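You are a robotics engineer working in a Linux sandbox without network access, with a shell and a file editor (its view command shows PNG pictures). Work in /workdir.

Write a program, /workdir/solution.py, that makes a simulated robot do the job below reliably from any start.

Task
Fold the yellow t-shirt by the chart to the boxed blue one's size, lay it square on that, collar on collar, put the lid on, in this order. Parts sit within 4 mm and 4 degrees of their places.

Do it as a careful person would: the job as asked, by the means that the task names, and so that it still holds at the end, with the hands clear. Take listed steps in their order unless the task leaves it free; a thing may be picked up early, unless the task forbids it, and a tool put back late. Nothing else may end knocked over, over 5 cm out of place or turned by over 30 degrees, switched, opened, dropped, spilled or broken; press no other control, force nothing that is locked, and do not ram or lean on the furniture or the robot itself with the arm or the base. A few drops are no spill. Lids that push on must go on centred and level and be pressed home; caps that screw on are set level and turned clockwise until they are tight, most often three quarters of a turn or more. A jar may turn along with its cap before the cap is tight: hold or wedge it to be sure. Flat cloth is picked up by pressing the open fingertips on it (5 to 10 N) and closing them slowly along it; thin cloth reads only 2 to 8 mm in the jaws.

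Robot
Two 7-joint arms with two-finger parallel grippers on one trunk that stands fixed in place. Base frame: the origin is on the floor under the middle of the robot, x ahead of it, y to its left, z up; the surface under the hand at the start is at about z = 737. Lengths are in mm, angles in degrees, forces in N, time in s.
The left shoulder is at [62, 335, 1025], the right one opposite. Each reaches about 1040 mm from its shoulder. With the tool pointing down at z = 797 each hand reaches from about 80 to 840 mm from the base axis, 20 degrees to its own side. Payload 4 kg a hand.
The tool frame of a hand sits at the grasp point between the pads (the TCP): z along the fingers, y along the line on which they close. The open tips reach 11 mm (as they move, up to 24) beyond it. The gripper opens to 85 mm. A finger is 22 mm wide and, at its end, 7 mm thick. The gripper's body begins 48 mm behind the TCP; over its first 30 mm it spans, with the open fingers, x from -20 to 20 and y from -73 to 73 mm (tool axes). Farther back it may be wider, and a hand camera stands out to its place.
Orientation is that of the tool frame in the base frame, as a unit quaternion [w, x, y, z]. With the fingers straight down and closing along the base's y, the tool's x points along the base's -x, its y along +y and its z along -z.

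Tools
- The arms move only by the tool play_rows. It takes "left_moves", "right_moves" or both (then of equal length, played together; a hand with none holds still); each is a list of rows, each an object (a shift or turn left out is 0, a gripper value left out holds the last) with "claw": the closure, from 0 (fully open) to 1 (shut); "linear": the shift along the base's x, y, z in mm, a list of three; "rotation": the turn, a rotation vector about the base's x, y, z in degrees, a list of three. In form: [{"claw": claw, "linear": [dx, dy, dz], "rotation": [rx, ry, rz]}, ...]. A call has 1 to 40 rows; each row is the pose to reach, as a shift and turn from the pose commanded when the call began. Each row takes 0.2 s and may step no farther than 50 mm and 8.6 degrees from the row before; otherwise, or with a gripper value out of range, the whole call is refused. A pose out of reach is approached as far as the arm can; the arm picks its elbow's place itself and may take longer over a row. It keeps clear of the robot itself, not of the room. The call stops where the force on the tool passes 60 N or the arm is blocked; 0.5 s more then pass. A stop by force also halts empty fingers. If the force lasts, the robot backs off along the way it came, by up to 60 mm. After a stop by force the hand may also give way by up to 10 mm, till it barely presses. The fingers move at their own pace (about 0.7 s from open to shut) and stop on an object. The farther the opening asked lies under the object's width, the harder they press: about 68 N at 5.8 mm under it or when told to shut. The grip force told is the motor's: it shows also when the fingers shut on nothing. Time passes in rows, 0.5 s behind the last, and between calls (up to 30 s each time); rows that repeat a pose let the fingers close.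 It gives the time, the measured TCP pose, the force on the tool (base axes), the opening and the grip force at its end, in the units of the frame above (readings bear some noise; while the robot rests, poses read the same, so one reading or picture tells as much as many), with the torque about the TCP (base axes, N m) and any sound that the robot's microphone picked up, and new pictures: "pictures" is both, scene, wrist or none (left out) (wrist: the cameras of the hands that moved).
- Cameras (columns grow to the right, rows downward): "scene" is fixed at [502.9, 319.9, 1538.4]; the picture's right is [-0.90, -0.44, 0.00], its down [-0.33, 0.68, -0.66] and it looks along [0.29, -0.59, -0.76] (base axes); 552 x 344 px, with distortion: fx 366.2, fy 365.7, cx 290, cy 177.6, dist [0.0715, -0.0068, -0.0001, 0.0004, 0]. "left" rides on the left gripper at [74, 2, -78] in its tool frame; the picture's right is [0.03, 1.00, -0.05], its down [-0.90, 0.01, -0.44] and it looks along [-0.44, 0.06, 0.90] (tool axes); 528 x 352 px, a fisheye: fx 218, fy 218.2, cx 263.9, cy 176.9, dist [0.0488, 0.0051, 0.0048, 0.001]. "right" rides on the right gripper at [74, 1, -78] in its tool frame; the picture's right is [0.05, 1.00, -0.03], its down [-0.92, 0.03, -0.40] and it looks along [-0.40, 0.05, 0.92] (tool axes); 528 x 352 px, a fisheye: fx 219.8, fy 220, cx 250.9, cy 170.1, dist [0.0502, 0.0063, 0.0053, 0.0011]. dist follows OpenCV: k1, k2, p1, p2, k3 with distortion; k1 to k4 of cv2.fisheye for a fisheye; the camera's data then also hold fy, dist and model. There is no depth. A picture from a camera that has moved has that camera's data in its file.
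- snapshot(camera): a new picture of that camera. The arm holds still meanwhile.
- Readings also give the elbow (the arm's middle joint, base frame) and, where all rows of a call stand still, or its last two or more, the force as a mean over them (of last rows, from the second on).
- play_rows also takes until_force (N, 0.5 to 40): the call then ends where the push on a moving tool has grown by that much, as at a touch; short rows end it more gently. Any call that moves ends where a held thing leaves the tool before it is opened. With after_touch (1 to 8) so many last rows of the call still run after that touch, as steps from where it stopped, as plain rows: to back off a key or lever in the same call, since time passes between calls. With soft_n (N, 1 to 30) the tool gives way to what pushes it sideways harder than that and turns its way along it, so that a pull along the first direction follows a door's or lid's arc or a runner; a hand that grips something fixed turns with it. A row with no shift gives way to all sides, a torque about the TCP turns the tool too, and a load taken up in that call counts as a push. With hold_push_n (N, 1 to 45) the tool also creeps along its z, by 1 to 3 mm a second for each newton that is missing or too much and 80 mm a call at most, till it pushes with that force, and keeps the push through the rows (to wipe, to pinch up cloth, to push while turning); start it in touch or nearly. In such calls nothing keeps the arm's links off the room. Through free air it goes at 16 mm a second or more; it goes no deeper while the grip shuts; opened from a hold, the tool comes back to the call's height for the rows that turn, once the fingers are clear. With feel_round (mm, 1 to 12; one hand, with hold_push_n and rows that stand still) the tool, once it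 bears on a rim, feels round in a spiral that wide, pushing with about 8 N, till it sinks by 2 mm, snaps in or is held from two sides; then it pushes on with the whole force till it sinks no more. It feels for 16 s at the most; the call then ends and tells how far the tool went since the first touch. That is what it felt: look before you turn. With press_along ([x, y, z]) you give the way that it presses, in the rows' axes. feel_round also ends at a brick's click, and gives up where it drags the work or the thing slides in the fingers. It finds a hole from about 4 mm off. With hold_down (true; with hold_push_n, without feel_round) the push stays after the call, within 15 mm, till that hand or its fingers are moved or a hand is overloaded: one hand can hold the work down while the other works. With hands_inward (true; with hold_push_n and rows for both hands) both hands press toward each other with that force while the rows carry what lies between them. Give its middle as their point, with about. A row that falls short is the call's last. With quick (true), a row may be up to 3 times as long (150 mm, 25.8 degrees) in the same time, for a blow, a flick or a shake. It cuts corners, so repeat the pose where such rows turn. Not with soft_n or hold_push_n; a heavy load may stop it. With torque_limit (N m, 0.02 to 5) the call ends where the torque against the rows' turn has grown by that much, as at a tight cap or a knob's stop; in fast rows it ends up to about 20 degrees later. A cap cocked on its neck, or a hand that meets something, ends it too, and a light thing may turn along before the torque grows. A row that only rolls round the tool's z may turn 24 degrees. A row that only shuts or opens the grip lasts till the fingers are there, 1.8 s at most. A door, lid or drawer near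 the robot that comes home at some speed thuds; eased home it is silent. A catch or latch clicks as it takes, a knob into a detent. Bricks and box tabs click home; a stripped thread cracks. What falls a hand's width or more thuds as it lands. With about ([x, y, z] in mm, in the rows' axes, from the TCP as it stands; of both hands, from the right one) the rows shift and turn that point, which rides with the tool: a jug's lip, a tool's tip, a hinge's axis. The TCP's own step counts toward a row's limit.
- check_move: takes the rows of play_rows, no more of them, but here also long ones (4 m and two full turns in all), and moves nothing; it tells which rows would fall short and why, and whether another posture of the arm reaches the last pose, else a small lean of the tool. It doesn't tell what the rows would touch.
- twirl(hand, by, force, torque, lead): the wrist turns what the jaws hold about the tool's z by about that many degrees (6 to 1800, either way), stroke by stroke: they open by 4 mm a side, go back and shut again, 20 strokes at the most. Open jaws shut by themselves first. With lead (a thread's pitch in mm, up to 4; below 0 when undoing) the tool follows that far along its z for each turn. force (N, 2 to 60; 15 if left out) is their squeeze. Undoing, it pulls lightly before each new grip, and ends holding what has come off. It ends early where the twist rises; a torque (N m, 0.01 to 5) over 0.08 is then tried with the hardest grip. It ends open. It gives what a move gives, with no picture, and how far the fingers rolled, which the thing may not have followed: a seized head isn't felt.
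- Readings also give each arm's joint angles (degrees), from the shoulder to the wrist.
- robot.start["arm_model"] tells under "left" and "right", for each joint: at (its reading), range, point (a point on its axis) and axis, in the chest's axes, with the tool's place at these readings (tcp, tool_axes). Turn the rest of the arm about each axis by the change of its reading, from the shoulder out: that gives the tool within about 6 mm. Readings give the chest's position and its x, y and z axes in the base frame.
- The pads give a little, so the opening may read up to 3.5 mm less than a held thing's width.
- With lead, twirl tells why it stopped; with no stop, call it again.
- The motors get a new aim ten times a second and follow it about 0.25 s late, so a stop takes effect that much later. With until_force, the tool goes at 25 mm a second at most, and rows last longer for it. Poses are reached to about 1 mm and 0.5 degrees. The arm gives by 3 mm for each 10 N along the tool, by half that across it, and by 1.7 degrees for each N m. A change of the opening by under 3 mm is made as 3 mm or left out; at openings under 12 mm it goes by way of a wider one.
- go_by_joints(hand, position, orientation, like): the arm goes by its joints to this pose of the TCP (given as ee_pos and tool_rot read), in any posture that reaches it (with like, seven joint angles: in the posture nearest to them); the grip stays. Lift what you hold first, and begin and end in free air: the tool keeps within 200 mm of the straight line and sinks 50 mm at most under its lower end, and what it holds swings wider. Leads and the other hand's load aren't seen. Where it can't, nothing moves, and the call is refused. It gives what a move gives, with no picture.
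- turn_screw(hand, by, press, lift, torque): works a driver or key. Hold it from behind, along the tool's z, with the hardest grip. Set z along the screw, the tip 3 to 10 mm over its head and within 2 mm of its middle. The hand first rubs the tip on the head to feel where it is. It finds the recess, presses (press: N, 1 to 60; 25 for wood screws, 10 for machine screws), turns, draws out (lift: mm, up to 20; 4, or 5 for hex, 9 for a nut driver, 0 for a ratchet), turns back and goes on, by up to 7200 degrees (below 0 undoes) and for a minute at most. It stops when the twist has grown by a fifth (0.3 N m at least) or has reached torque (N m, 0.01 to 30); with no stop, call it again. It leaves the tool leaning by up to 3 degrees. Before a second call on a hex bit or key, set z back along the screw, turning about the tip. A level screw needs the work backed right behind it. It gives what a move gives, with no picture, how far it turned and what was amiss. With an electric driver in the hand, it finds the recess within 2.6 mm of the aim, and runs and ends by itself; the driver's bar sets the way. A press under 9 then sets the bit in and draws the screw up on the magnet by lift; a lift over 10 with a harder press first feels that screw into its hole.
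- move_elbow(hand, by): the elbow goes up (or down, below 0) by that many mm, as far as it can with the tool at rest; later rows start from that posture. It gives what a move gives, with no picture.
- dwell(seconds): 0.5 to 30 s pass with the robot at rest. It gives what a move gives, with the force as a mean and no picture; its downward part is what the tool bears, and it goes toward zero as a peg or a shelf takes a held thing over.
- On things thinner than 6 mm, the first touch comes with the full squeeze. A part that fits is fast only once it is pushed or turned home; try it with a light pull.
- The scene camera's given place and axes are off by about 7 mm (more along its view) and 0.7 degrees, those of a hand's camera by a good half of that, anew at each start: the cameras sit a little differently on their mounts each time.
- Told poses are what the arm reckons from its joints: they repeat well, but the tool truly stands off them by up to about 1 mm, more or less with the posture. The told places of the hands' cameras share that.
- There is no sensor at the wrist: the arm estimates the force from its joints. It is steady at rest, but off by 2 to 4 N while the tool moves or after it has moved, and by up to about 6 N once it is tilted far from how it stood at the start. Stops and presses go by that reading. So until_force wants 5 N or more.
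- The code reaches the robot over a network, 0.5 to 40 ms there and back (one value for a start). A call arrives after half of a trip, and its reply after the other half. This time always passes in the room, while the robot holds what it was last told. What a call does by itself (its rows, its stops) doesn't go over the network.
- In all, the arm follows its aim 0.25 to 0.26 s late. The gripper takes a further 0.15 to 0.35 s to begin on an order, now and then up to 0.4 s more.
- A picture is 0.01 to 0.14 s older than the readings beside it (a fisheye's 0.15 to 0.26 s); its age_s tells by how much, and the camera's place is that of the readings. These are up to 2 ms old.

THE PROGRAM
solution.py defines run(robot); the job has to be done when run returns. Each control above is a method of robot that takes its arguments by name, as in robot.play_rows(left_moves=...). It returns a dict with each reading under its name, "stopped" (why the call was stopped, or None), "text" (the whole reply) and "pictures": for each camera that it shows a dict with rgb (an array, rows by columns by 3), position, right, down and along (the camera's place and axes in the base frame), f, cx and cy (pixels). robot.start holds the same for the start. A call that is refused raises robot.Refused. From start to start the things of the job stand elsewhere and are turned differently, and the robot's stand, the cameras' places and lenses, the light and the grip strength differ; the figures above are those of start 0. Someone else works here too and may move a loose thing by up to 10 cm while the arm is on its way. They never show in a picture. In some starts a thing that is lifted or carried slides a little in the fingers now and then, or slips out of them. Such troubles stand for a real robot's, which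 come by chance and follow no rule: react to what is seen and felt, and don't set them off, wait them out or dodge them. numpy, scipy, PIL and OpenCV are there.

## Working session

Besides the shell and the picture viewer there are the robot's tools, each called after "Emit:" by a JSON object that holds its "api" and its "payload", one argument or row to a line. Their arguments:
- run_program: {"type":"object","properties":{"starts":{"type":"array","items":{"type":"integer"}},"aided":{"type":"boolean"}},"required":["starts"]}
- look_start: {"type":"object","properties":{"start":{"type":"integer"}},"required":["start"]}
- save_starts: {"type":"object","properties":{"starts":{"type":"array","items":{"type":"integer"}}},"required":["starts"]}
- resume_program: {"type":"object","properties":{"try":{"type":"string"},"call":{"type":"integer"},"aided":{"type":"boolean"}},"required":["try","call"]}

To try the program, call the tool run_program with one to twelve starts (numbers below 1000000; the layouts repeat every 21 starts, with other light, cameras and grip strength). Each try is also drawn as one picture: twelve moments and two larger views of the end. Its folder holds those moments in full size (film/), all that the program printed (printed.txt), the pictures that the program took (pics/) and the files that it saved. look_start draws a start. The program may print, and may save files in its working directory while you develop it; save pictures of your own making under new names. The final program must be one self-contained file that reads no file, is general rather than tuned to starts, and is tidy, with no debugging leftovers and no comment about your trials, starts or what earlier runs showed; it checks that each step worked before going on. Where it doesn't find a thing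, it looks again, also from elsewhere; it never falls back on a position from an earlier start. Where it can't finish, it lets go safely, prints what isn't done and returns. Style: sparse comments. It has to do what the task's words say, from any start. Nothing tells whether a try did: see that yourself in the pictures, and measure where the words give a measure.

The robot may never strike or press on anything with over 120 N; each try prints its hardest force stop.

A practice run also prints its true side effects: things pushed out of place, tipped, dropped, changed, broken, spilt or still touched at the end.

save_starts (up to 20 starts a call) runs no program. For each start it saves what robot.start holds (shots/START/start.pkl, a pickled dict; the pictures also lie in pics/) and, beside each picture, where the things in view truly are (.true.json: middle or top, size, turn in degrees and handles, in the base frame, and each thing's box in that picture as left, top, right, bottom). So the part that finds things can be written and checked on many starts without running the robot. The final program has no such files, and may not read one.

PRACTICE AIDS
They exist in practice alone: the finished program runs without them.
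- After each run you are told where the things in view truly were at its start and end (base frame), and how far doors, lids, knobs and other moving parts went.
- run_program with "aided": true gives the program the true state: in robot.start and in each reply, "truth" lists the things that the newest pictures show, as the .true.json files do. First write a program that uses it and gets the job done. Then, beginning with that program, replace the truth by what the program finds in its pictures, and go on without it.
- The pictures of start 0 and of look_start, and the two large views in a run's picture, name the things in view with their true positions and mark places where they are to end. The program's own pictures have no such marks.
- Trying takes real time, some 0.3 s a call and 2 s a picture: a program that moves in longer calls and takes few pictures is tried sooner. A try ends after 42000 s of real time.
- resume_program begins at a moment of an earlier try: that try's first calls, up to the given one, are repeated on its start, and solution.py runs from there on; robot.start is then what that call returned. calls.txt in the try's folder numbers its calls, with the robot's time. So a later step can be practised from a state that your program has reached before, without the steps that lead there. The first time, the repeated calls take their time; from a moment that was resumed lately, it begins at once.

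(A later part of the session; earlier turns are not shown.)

View /workdir/tmp/a.png

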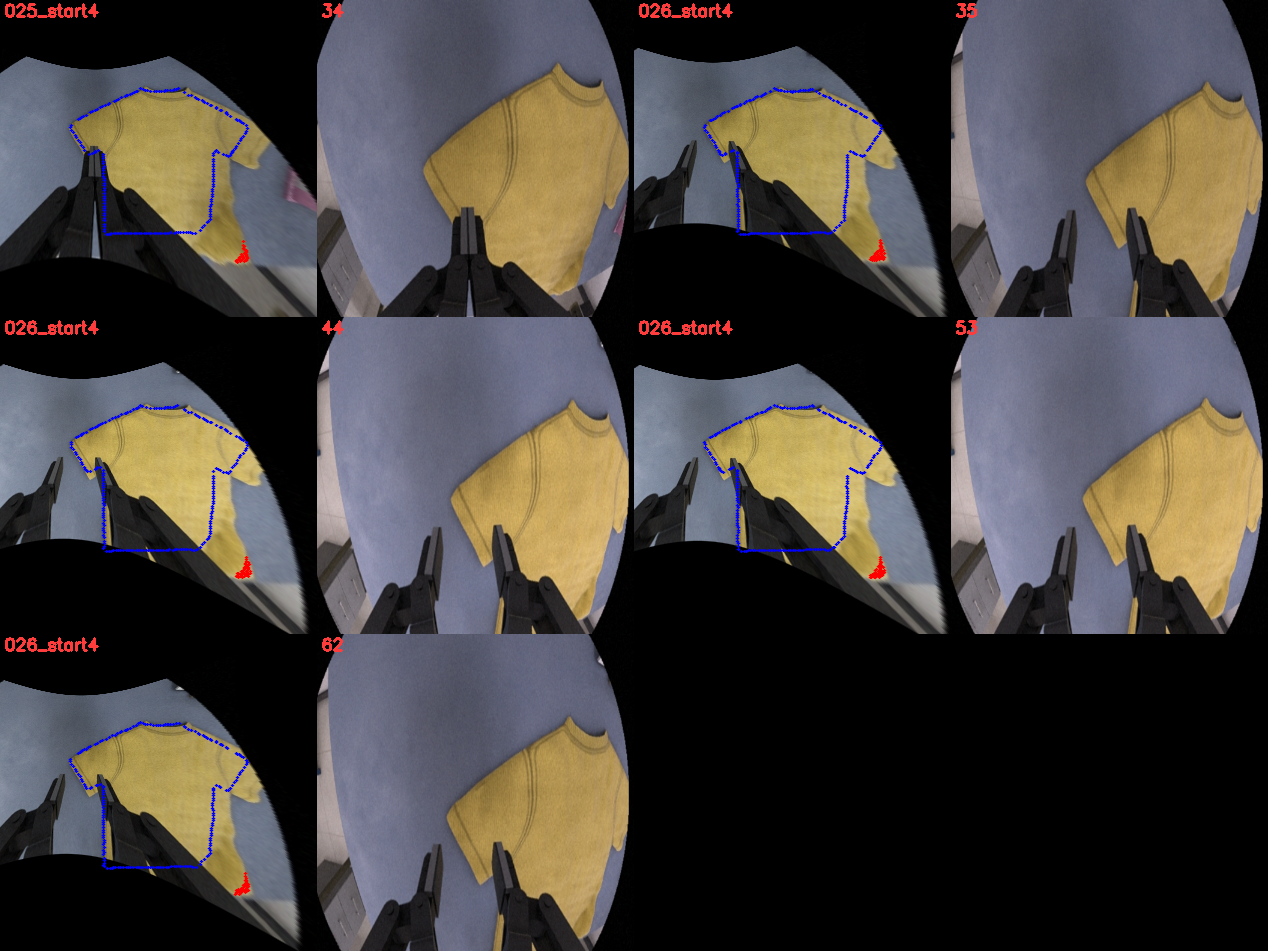

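```bash
cd /workdir/src; ls; cat mk.sh; wc *.py; cat a_base.py
```

```text
a_base.py
b_see.py
c_job.py
core.py
dbg.py
ed.py
mk.sh
old
res.py
t1.py
t2.py
t3.py
t4.py
#!/bin/bash
cd /workdir/src; cat a_base.py b_see.py c_job.py > core.py; cat core.py "$@" > ../solution.py; python3 -m py_compile ../solution.py
   310   1696  13471 a_base.py
   286   1758  14228 b_see.py
   499   2997  27032 c_job.py
  1095   6451  54731 core.py
    54    397   3280 dbg.py
     8     50    376 ed.py
    23    119   1282 res.py
    19     99   1010 t1.py
     5      7     72 t2.py
    25    240   1609 t3.py
    30    210   1601 t4.py
  2354  14024 118692 total
"""Fold the yellow t-shirt, lay it on the blue one in the gift box and put the lid on."""
from itertools import product
from typing import NamedTuple

import cv2
import numpy as np
from scipy import ndimage
from scipy.optimize import least_squares
from scipy.spatial import cKDTree
from scipy.spatial.transform import Rotation as Rot

UP = np.array([0.0, 0.0, 1.0])
SIDE = {"left": 1, "right": -1}
OTHER = {"left": "right", "right": "left"}
SHOULDER = {hand: np.array([60.0, 330.0 * s, 1025.0]) for hand, s in SIDE.items()}
UPPER_ARM, FOREARM, WRIST_TO_TIP = 421.0, 314.0, 334.0
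WRIST_NEAREST, WRIST_REACH = 290.0, 712.0
ROUGH_TABLE_Z = 737.0
PILE_HEIGHT, RIM_HEIGHT, LID_HEIGHT = 26.0, 41.0, 75.0
BOX_INSIDE = (201.0, 177.0)
OVERHANG = 48.0
LAY_SHIFT = 4.0
LID_LIFT = 98.0
PULL_STEPS = 5


class Trouble(Exception):
    """A step that could not be done."""


# ---------------------------------------------------------------- geometry

def unit(v):
    return np.asarray(v, float) / np.linalg.norm(v)


def heading(yaw):
    return np.array([np.cos(np.radians(yaw)), np.sin(np.radians(yaw)), 0.0])


def azimuth(v):
    return np.degrees(np.arctan2(v[1], v[0]))


def wrap(angle, period=360.0):
    return (angle + period / 2) % period - period / 2


def at(p, z):
    return np.array([p[0], p[1], z], float)


class Frame:
    """A place on a level plane, with u along its yaw and v to the left of that."""

    def __init__(self, origin, yaw=0.0):
        self.origin, self.yaw = np.array(origin, float), float(yaw)
        self.u, self.v = heading(yaw), heading(yaw + 90)

    def __call__(self, u=0.0, v=0.0, height=0.0):
        return self.origin + np.multiply.outer(u, self.u) + np.multiply.outer(v, self.v) + height * UP

    def local(self, p):
        return np.stack([(p - self.origin) @ self.u, (p - self.origin) @ self.v], -1)

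    def moved(self, u=0.0, v=0.0, turn=0.0, height=0.0):
        return Frame(self(u, v, height), self.yaw + turn)

    def near(self, other, shift, turn=180):
        return np.linalg.norm(self.local(other.origin)) < shift and abs(wrap(self.yaw - other.yaw, 180)) < turn


def tool(yaw, pitch=0.0, roll=0.0):
    """Fingers down, camera toward yaw; pitch swings the tips toward yaw, roll toward yaw + 90."""
    angles = np.stack(np.broadcast_arrays(yaw, roll, -pitch), -1)
    return Rot.from_euler("ZXY", angles, degrees=True) * Rot.from_euler("x", 180, degrees=True)


def tip_reach(opening):
    return np.sqrt(57.0 ** 2 - (opening / 2 - 6) ** 2) - 32.7


def tips_at(p, R, opening=0.0):
    """TCP pose that puts the middle of the fingertips at p."""
    return p - R.apply([0, 0, tip_reach(opening)]), R


def tips_of(p, R):
    return p + R.apply([0, 0, tip_reach(0)])


def wrist_of(p, R):
    return tips_of(p, R) - R.apply([0, 0, WRIST_TO_TIP])


def tips_on(p, R, opening=0.0):
    """TCP pose that puts the fingertips over p with their lowest edge at its height."""
    x, y, _ = R.as_matrix().T
    return tips_at(p + (11 * abs(x[2]) + (opening / 2 + 7) * abs(y[2])) * UP, R, opening)


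def fold_path(grip, way, radius, pull, lift, landing):
    """Points that draw grip back by pull, carry it over a crease that lies radius along way, and slide on."""
    angle = np.linspace(0, np.pi, 11)
    along = np.r_[np.linspace(0, -pull, PULL_STEPS, endpoint=False), radius * (1 - np.cos(angle)) - pull]
    height = np.r_[0, [lift] * (PULL_STEPS - 1), np.linspace(lift, landing, 11) + 0.73 * radius * np.sin(angle)]
    points = grip + np.outer(along, way) + np.outer(height, UP)
    return np.vstack([points, points[-1] + 35 * way])


# ---------------------------------------------------------------- arms

def arm_balls(hand, tip, R):
    """For each fingertip pose: balls that cover the arm, and how far the elbow and the wrist are strained."""
    x, _, z = R.as_matrix().transpose(2, 0, 1)
    wrist = tip - WRIST_TO_TIP * z
    span = np.linalg.norm(wrist - SHOULDER[hand], axis=1, keepdims=True)
    line = (wrist - SHOULDER[hand]) / span
    along = np.minimum((span ** 2 + UPPER_ARM ** 2 - FOREARM ** 2) / (2 * span), UPPER_ARM - 1)
    up = UP - line * line[:, 2:]
    up /= np.linalg.norm(up, axis=1, keepdims=True)
    elbow = SHOULDER[hand] + along * line + np.sqrt(UPPER_ARM ** 2 - along ** 2) * up
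    parts = ((20, 0, 20), (100, 0, 48), (160, -12, 52), (220, 0, 46), (280, 0, 48), (102, 78, 28), (225, 60, 42))
    balls = [(tip - back * z + out * x, radius) for back, out, radius in parts]
    balls += [(wrist + s * (elbow - wrist), 52) for s in np.linspace(0, 1, 6)]
    bend = np.degrees((np.cross(z, wrist - elbow) * np.cross(line, up)).sum(1) / FOREARM)
    strain = np.hypot((span - span.clip(WRIST_NEAREST, WRIST_REACH))[:, 0] / 6, (18 - bend).clip(0) / 14)
    return np.stack([c for c, _ in balls], 1), np.array([r for _, r in balls]), strain


def easy_pitch(hand, points, yaw, wish=0):
    """The pitch near wish with which the fingertips reach the points and 50 mm over them, and its cost."""
    pitches = np.arange(-20, 50)
    R = tool(yaw, pitches)
    strain = np.max([arm_balls(hand, p + rise * UP, R)[2] for p in points for rise in (0, 50)], 0)
    cost = np.hypot(strain, (pitches - wish) / 40)
    return pitches[cost.argmin()], cost.min()


def leaning(hand, tip, yaw, roll):
    """Pose with the fingertips at tip, as near to that roll as the arm comfortably gets."""
    rolls = np.arange(-30, 50)
    cost = np.hypot(arm_balls(hand, tip, tool(yaw, 0, rolls))[2], (rolls - roll) / 10)
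    return tips_at(tip, tool(yaw, 0, rolls[cost.argmin()]))


def way_in(hand):
    """Offsets by which a hand comes down on its work, from its own side."""
    return np.array([(-30, 70 * SIDE[hand], 120), (0, 0, 60)], float)


class Track(NamedTuple):
    """Fingertip points, with the wished (pitch, roll) at evenly spread nodes and how many degrees each may give."""
    points: np.ndarray
    yaw: float
    tilts: list
    give: list

    def rotations(self, x):
        nodes = np.array(self.tilts) + np.array(self.give) * x.reshape(-1, 2)
        places = np.linspace(0, len(nodes) - 1, len(self.points))
        return tool(self.yaw, *(np.interp(places, range(len(nodes)), tilt) for tilt in nodes.T))


def plan_tracks(tracks, margin):
    """The cost and the poses of hand -> Track, tilted so as to stay in reach with the arms that far apart."""
    sizes = [2 * len(tracks[hand].tilts) for hand in SIDE]

    def rotations(x):
        return {hand: tracks[hand].rotations(part) for hand, part in zip(SIDE, np.split(x, sizes[:1]))}

    def error(x):
        arms = []
        for hand, R in rotations(x).items():
            points = tracks[hand].points
            tips = np.vstack([points[0] + way_in(hand), points, points[-1] + 50 * UP])
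            arms.append(arm_balls(hand, tips, R[np.r_[0, 0, :len(points), -1]]))
        (left, radii, strain_left), (right, _, strain_right) = arms
        gaps = np.linalg.norm(left[:, :, None] - right[:, None], axis=-1) - radii[:, None] - radii
        changes = [np.diff(part.reshape(-1, 2), axis=0).ravel() for part in np.split(x, sizes[:1])]
        return np.concatenate([x, *changes, strain_left, strain_right, (margin - gaps.min((1, 2))).clip(0) / 15])

    guesses = [np.repeat(pitches, sizes) * np.resize([1, 0], sum(sizes)) for pitches in ((0, 0), (0.4, 1.1), (1.1, 0.4))]
    best = min((least_squares(error, x, ftol=1e-3, max_nfev=30) for x in guesses), key=lambda fit: fit.cost)
    return best.cost, {hand: list(map(tips_on, tracks[hand].points, R)) for hand, R in rotations(best.x).items()}


def forward(model, joints):
    R, t, points = np.eye(3), np.zeros(3), []
    for angle, zero, point, axis in zip(joints, model["at"], model["point"], model["axis"]):
        points.append(R @ point + t)
        turn = cv2.Rodrigues(np.radians(angle - zero) * np.array(axis))[0]
        R, t = R @ turn, t + R @ (point - turn @ point)
    return R @ model["tcp"] + t, R @ np.array(model["tool_axes"]).T, points


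class Arms:
    """Moves the hands through absolute poses and keeps the latest readings."""

    def __init__(self, robot):
        self.robot, self.now = robot, dict(robot.start)
        self.aim = {hand: self.pose(hand) for hand in SIDE}
        self.shut = {hand: False for hand in SIDE}
        self.camera_error = {hand: np.zeros(3) for hand in SIDE}

    def call(self, name, **args):
        reply = getattr(self.robot, name)(**args)
        self.now.update(reply)
        return reply

    def pose(self, hand):
        return np.array(self.now[hand + "_ee_pos"], float), Rot.from_quat(np.roll(self.now[hand + "_tool_rot"], -1))

    def opening(self, hand):
        return self.now[hand + "_opening"]

    def holds(self, hand):
        return self.shut[hand] and self.opening(hand) > 0.1

    def move(self, paths, step=45.0, **options):
        """paths: hand -> [(position, rotation[, opening])], played together; None keeps the value before.

        Returns why the move stopped early, or None."""
        rows, turn_step = {hand: [self.aim[hand]] for hand in paths}, min(step / 4, 8)
        for k in range(max(map(len, paths.values()))):
            legs = {}
            for hand, path in paths.items():
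                (p0, R0), (p, R, *grip) = rows[hand][-1][:2], path[min(k, len(path) - 1)]
                shift = np.zeros(3) if p is None else p - p0
                turn = np.zeros(3) if R is None else (R * R0.inv()).as_rotvec(degrees=True)
                legs[hand] = p0, R0, shift, turn, grip
                if grip:
                    self.shut[hand] = grip == [0]
            count = max(max(np.linalg.norm(leg[2]) / step, np.linalg.norm(leg[3]) / turn_step) for leg in legs.values())
            for s in np.linspace(0, 1, int(count) + 2)[1:]:
                for hand, (p0, R0, shift, turn, grip) in legs.items():
                    rows[hand].append((p0 + s * shift, Rot.from_rotvec(s * turn, degrees=True) * R0, *grip))
        stopped = None
        for first in range(0, max(map(len, rows.values())) - 1, 40):
            parts = {hand: rows[hand][first:first + 41] for hand in paths}
            moves = {hand + "_moves": [self.row(part[0], *pose) for pose in part[1:]] for hand, part in parts.items()}
            stopped = self.call("play_rows", **moves, **options)["stopped"]
            self.aim.update({hand: part[-1][:2] for hand, part in parts.items()})
            if not stopped and any(np.linalg.norm(self.pose(hand)[0] - self.aim[hand][0]) > 12 for hand in paths):
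                stopped = "a hand fell short"
            if stopped:
                self.aim.update({hand: self.pose(hand) for hand in paths})
                break
        return stopped

    def go(self, paths, step=45.0):
        stopped = self.move(paths, step)
        if stopped:
            raise Trouble(stopped)

    def can_follow(self, paths):
        moves = {hand + "_moves": [self.row(self.aim[hand], *pose) for pose in path] for hand, path in paths.items()}
        return "fall short" not in self.robot.check_move(**moves)["text"]

    @staticmethod
    def row(start, p, R, opening=None):
        row = {"linear": (p - start[0]).tolist(), "rotation": (R * start[1].inv()).as_rotvec(degrees=True).tolist()}
        if opening is not None:
            row["claw"] = float(np.clip(1 - opening / 85, 0, 1))
        return row

    def swing(self, hand, p, yaw):
        """Path to p with the camera toward yaw, turning the way that unwinds the wrist."""
        p0, R0 = self.aim[hand]
        wound = azimuth(p0 - SHOULDER[hand]) - SIDE[hand] * self.now[hand + "_joint angles"][6]
        yaw0 = wound + wrap(azimuth(R0.apply([0, 1, 0])) + 90 - wound)
        return [(p0 + s * (p - p0), tool(yaw0 + s * (yaw - yaw0))) for s in (1 / 3, 2 / 3, 1)]

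    def is_twisted(self, hand):
        joints = self.now[hand + "_joint angles"]
        return joints[5] < 0 or abs(joints[4]) > 100

    def go_elbow_up(self, hand, p, R):
        model, chest = self.robot.start["arm_model"][hand], np.array(self.now["chest position"])
        line = unit(wrist_of(p, R) - SHOULDER[hand])
        normal = Rot.from_rotvec(-SIDE[hand] * np.radians(10) * line).apply(unit(np.cross(UP, line)))

        def error(joints):
            tcp, axes, points = forward(model, joints)
            return np.r_[tcp + chest - p, 100 * (axes - R.as_matrix()).ravel(), 0.3 * (points[3] - points[1]) @ normal]

        bounds = [-175, -126, -175, 2, -175, 0, -270], [175, 126, 175, 145, 175, 117, 270]
        fits = [least_squares(error, [-SIDE[hand] * azimuth(line), 45, 0, 80, 0, 60, roll], bounds=bounds, max_nfev=60)
                for roll in (-90, 90)]
        like = wrap(min(fits, key=lambda fit: fit.cost).x)
        try:
            self.call("go_by_joints", hand=hand, position=p.tolist(), orientation=np.roll(R.as_quat(), 1).tolist(),
                      like=like.tolist())
            self.aim[hand] = self.pose(hand)
        except self.robot.Refused:
            self.move({hand: [(p, R)]})

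    def pictures(self, *cameras):
        self.call("dwell", seconds=0.5)
        return [self.picture(camera, self.call("snapshot", camera=camera)) for camera in cameras]

    def picture(self, camera, reply):
        data = reply["pictures"][camera]
        if camera not in SIDE:
            return Picture(data)
        p, R = self.pose(camera)
        position = data["position"] - R.apply(self.camera_error[camera])
        return Picture({**data, "position": position}, (p, R, self.opening(camera)))
```

```bash
cd /workdir/src; cat b_see.py
```

```text
# ---------------------------------------------------------------- pictures

class Picture:
    """A camera's picture and data; `clear` marks the pixels that its own gripper does not hide."""

    def __init__(self, data, gripper=None):
        self.data, self.rgb = data, np.asarray(data["rgb"], np.float32)
        self.position = np.array(data["position"], float)
        self.axes = np.array([data["right"], data["down"], data["along"]], float)
        self.clear = np.ones(self.rgb.shape[:2], np.uint8)
        if gripper:
            self.hide(*gripper)
            rows, columns = np.indices(self.clear.shape)
            off_axis = np.hypot(rows - data["cy"], columns - data["cx"]) / self.clear.shape[1]
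            # The dark grey gripper sets the white balance.
            grey = self.rgb[ndimage.binary_erosion(self.clear == 0, iterations=6) & (off_axis < 0.39)]
            grey = grey[grey.sum(1) <= np.median(grey.sum(1))].mean(0) + 6
            self.rgb = self.rgb * (grey.mean() / grey)
            self.clear[off_axis > 0.48] = 0

    def hide(self, p, R, opening):
        gap = opening / 2
        blocks = ((13, gap - 4, gap + 10, -24, tip_reach(opening)), (18, gap - 4, gap + 24, -42, -24),
                  (22, 0, 70, -70, -50))
        for half_x, y0, y1, z0, z1 in blocks:
            block = np.mgrid[-half_x:half_x:4j, y0:y1:4j, z0:z1:4j].reshape(3, -1).T
            for side in (1, -1):
                outline = cv2.convexHull(self.project(p + R.apply(block * (1, side, 1))).astype(np.int32))
                cv2.fillConvexPoly(self.clear, outline, 0)

    def project(self, points):
        x, y, z = np.moveaxis((points - self.position) @ self.axes.T, -1, 0)
        k = self.data["dist"]
        if self.data["model"] == "fisheye":
            r = np.hypot(x, y) + 1e-9
            angle = np.arctan2(r, z)
            scale = angle * np.polyval([*k[::-1], 1], angle ** 2) / r
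            x, y = x * scale, y * scale
        else:
            x, y = x / np.maximum(z, 1), y / np.maximum(z, 1)
            r2 = np.minimum(x * x + y * y, 4)
            scale = 1 + r2 * (k[0] + r2 * (k[1] + r2 * k[4]))
            x, y = (x * scale + 2 * k[2] * x * y + k[3] * (r2 + 2 * x * x),
                    y * scale + 2 * k[3] * x * y + k[2] * (r2 + 2 * y * y))
        return np.stack([self.data["f"] * x + self.data["cx"], self.data["fy"] * y + self.data["cy"]], -1)


class Colours:
    """What a picture shows at a 2D array of points, as log colour ratios."""

    def __init__(self, picture, points):
        pixels = np.clip(picture.project(points), -9, 9999).astype(np.float32)
        self.rgb = cv2.remap(picture.rgb, pixels, None, cv2.INTER_LINEAR)
        r, g, b = np.moveaxis(np.log(self.rgb + 10), -1, 0)
        self.light, self.blueness, self.pinkness = g, b - r, (np.minimum(r, b + 0.1) - g).clip(0)
        self.yellow = (np.minimum(r, g) - b > 0.3) & (r - g < 0.45) & (self.rgb[..., 1] > 35)
        self.pink = (self.pinkness > 0.15) & (self.rgb[..., 0] > 50)
        self.seen = (cv2.remap(picture.clear, pixels, None, cv2.INTER_NEAREST) > 0) | self.yellow | self.pink


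class TopView(Colours):
    """A picture redrawn as seen from above on a frame's plane; rows go along u, columns along v."""

    def __init__(self, picture, frame, radius, res):
        self.picture, self.frame, self.res = picture, frame, res
        steps = np.arange(-(radius // res), radius // res + 1) * res
        self.u, self.v = np.meshgrid(steps, steps, indexing="ij")
        self.points = frame(self.u, self.v)
        super().__init__(picture, self.points)

    def depth(self, mask):
        return ndimage.distance_transform_edt(mask) * self.res

    def blob(self, mask):
        """The largest patch of the mask, without holes."""
        labels, count = ndimage.label(ndimage.binary_opening(ndimage.binary_closing(mask, iterations=2), iterations=2))
        if not count:
            return labels > 0
        return ndimage.binary_fill_holes(labels == 1 + np.bincount(labels.ravel())[1:].argmax())

    def match(self, image, shape, yaws):
        """Where the pattern shape(u, v) best fits the image."""
        best = -np.inf, None
        for yaw in yaws:
            kernel = shape(*np.moveaxis(Frame(self.frame.origin, yaw).local(self.points), -1, 0)).astype(np.float32)
            margin = min(min(i.min(), len(kernel) - 1 - i.max()) for i in np.nonzero(kernel))
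            kernel = kernel[margin:len(kernel) - margin, margin:len(kernel) - margin] / kernel[kernel > 0].sum()
            score = cv2.filter2D(image.astype(np.float32), -1, kernel, borderType=cv2.BORDER_CONSTANT)
            if score.max() > best[0]:
                best = score.max(), Frame(self.points.reshape(-1, 3)[score.argmax()], yaw)
        return best[1]


# Half of a flat t-shirt's outline, from the middle of the hem: hem corner, armpit, cuff, cuff, collar.
HALF_SHIRT = np.array([(0, 136), (209, 136), (192, 174), (268, 219), (361, 46)], float)
SHIRT = np.vstack([HALF_SHIRT, (350, 0), HALF_SHIRT[::-1] * (1, -1)])
# Points of that outline, and how far the cloth may fall short of each. A small tuck opens when its side is folded.
SHIRT_MARKS = np.array([(0, 136, 35), (70, 136, 11), (245, 205, 11), (361, 46, 11)], float)
SHIRT_MIDDLE = 180.0


def along_outline(corners, step=2.0):
    sides = zip(corners, np.roll(corners, -1, 0))
    return np.vstack([np.linspace(a, b, int(np.linalg.norm(b - a) / step) + 1, endpoint=False) for a, b in sides])


def inside(corners, u, v):
    result = np.zeros(np.shape(u), bool)
    for (u0, v0), (u1, v1) in zip(corners, np.roll(corners, -1, 0)):
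        if v0 != v1:
            result ^= ((v0 > v) != (v1 > v)) & (u < u0 + (v - v0) * (u1 - u0) / (v1 - v0))
    return result


class Cloth:
    """The yellow cloth as one picture shows it."""

    def __init__(self, picture, frame, radius=380):
        self.picture = picture
        self.view = view = TopView(picture, frame, radius, 2.0)
        self.mask = view.blob(view.yellow)
        self.area = self.mask.sum() * view.res ** 2
        border = self.mask & ~ndimage.binary_erosion(self.mask)
        in_sight = border & ndimage.binary_erosion(view.seen, iterations=2)
        self.whole = in_sight.sum() > 0.9 * border.sum()
        self.points, self.outline = view.points[self.mask], view.points[in_sight]

    def gap(self, points):
        """How far each point lies from the cloth."""
        return cKDTree(self.points[:, :2]).query(points[..., :2])[0]

    def room(self, points):
        """How far each point lies from the box and the lid."""
        pink = self.view.points[ndimage.binary_opening(self.view.pink)]
        return np.minimum(cKDTree(pink[:, :2]).query(points[..., :2])[0], 300)

    def has_moved(self, picture):
        points = Cloth(picture, self.view.frame).points
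        rays = picture.position - points
        gaps = self.gap(np.array([points + height * rays / rays[:, 2:] for height in (-10, 0, 10, 20, 30)]))
        return (gaps.min(0) > 12).sum() > 200

    def fit_shirt(self, expected=None):
        """The frame at the hem's middle and the scale of the flat shirt that fits most of the outline."""
        guesses = [expected] if expected else []
        view = TopView(self.picture, self.view.frame, 420, 7.0)
        evidence = view.yellow - 0.2 * view.seen
        for first in range(-80, 80, 20):
            middle = view.match(evidence, lambda u, v: inside(SHIRT, u + SHIRT_MIDDLE, v), range(first, first + 20, 5))
            guesses.append(middle.moved(-SHIRT_MIDDLE))
        model, outline = cKDTree(along_outline(SHIRT, 1.0)), self.outline[::3]

        def error(x, guess):
            return np.r_[model.query(guess.moved(*x[:3]).local(outline) / (1 + x[3] / 100))[0], [x[3] / 3] * 20]

        fits = []
        for guess in guesses:
            x = np.zeros(4)
            for spread in (12, 6, 3):
                fit = least_squares(error, x, args=(guess,), loss="arctan", f_scale=spread, x_scale=10, max_nfev=30)
                x = fit.x
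            fits.append((fit.cost - len(outline) * (guess is expected), guess.moved(*x[:3]), 1 + x[3] / 100))
        return min(fits, key=lambda fit: fit[0])[1:]

    def fit_rectangle(self):
        return fit_rectangle(self.outline, self.view.frame.yaw)


def beyond(frame, size, points):
    """How far each point lies outside a rectangle."""
    return (np.abs(frame.local(points)) - np.asarray(size) / 2).max(-1)


def fit_rectangle(outline, yaw):
    """The frame, turned near yaw, and the length and width of the rectangle that fits an outline."""
    centre, _, angle = cv2.minAreaRect(outline[:, :2].astype(np.float32))
    guess = Frame(at(centre, outline[0, 2]), yaw + wrap(angle - yaw, 90))
    x = np.r_[0, 0, 0, np.ptp(guess.local(outline), axis=0) - 6]
    x = least_squares(lambda x: beyond(guess.moved(*x[:3]), x[3:], outline), x, loss="cauchy", f_scale=4).x
    return guess.moved(*x[:3]), x[3:] + 2


def fit_edges(picture, frame, size, spots):
    """Fit the four lines of a rectangle's sides to where pink begins on the way outward.

    Returns the frame, the size and the share of the spots along the sides that agree."""
    spots, size = np.r_[-spots, spots], np.array(size, float)
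    for reach in (18, 6, 4):
        across = np.arange(-reach - 4, reach + 4.1, 0.5)
        rows, offsets = [], []
        for k in range(4):
            side, half = frame.moved(turn=90 * k), size[k % 2] / 2
            strips = [Colours(picture, side(*np.meshgrid(half + across, spots + d))) for d in (-3, -1, 1, 3)]
            pinkness = np.mean([strip.pinkness for strip in strips], 0)
            step = ndimage.gaussian_filter1d(pinkness, 2.5, axis=1, order=1)[:, 8:-8]
            for spot, line, seen in zip(spots, step, strips[1].seen):
                i = line.argmax()
                if line[i] > 0.005 and seen[i + 2:i + 15].all():
                    rows.append([*heading(90 * k)[:2], -np.radians(spot), (1 - k % 2) / 2, k % 2 / 2])
                    offsets.append(across[i + 8])
        if len(rows) < len(spots):
            return frame, size, 0.0
        rows = np.array(rows)
        fit = least_squares(lambda x: np.r_[rows @ x - offsets, x / 100], np.zeros(5), loss="soft_l1", f_scale=0.5)
        frame, size = frame.moved(*fit.x[:3]), size + fit.x[3:]
    return frame, size, (np.abs(fit.fun[:-5]) < 1.5).sum() / (4 * len(spots))


def search(view, evidence, shape):
    """The rough frame of a pattern that is symmetric in u and v."""
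    coarse = TopView(view.picture, view.frame, 480, 6.0)
    evidence = cv2.resize(evidence.astype(np.float32), coarse.u.shape, interpolation=cv2.INTER_AREA)
    return coarse.match(evidence, lambda u, v: shape(np.abs(u), np.abs(v)), range(-90, 90, 4))


def lengthwise(frame, size, yaw):
    """The frame turned along the longer side, the way nearer to yaw."""
    return Frame(frame.origin, yaw + wrap(frame.yaw + 90 * np.argmax(size) - yaw, 180))


def find_box(picture, frame):
    """The frame of the box's rim, or None."""
    def rim(u, v):
        out = np.maximum(u - 103, v - 91)
        return (1 - (out / 11) ** 2).clip(0) - 0.2 * (out < -15)

    view = TopView(picture, frame, 482, 2.0)
    ridge = ndimage.white_tophat(ndimage.gaussian_filter(view.pinkness, 0.7), 7) * (view.rgb[..., 0] > 40)
    guess = search(view, ((ridge - 0.04) / 0.08).clip(0, 1), rim)
    box, size, support = fit_edges(picture, guess, BOX_INSIDE, np.arange(16, 73, 8))
    if support > 0.55 and np.abs(np.sort(size)[::-1] / BOX_INSIDE - 1).max() < 0.16:
        return lengthwise(box, size, frame.yaw)
    return None


def fit_ribbon(picture, guess):
    """The frame of the ribbon's cross, or None, and the ribbon's width."""
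    cross, widths, support = fit_edges(picture, guess, (16, 16), np.arange(40, 89, 6))
    return cross if support > 0.4 and np.abs(widths - 16).max() < 6 else None, widths.mean()


def find_lid(picture, frame):
    """The frame of the ribbon's cross on the lid, or None."""
    def top(u, v):
        out, ribbon = np.maximum(u - 110, v - 98), np.minimum(u, v) < 8
        return (out < 0) * (1 - 5.0 * ribbon)

    view = TopView(picture, frame, 482, 2.0)
    lid, _ = fit_ribbon(picture, search(view, view.pink, top))
    if not lid:
        return None
    strip = np.meshgrid(np.arange(30.0, 150), (-60, -40, -20, 20, 40, 60))
    runs = [np.cumprod(Colours(picture, lid.moved(turn=90 * k)(*strip)).pink.mean(0) > 0.4).sum() for k in range(4)]
    return lengthwise(lid, np.minimum(runs[:2], runs[2:]), frame.yaw)


def find_pile(picture, box):
    """The blue shirt's frame, with u toward its collar, and its size; None if the box shows none."""
    view = TopView(picture, box.moved(height=PILE_HEIGHT - RIM_HEIGHT - 5), 120, 1.5)
    within = beyond(view.frame, (204, 180), view.points) < 0
    blueness = ndimage.gaussian_filter(view.blueness, 1)
    paper, blue = np.percentile(blueness[within], (12, 65))
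    if blue - paper < 0.12:
        return None
    mask = view.blob(within & (blueness > (paper + blue) / 2))
    pile, size = fit_rectangle(view.points[mask & ~ndimage.binary_erosion(mask)], box.yaw)
    u, v = np.moveaxis(pile.local(view.points), -1, 0)
    seams = ndimage.black_tophat(ndimage.gaussian_filter(view.light, 1), 15)
    far, near = (seams[(view.depth(mask) > 12) & (np.abs(v) < 45) & (s * u > 30)].mean() for s in (1, -1))
    return pile.moved(turn=180 * (near > 1.3 * far)), size


def find_edge(picture, frame):
    """A frame on the table's near edge, with u onto the table; looked for on the robot's side of the given frame."""
    best = 0.0, None
    across, along = np.meshgrid(np.arange(-220.0, 60), np.arange(-300.0, 301, 4))
    for turn in np.arange(-14, 14.1, 0.5):
        colours = Colours(picture, frame.moved(turn=turn)(across, along))
        bare = ndimage.binary_erosion(colours.seen & ~colours.yellow & ~colours.pink, np.ones((3, 17)))
        step = ndimage.gaussian_filter1d(colours.blueness, 2, axis=1, order=1)
        score = (np.tanh(step / 0.04) * bare).sum(0) / (bare.sum(0) + 30)
        if score.max() > best[0]:
            best = score.max(), frame.moved(turn=turn).moved(across[0, score.argmax()])
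    return best[1] if best[0] > 0.15 else None
```

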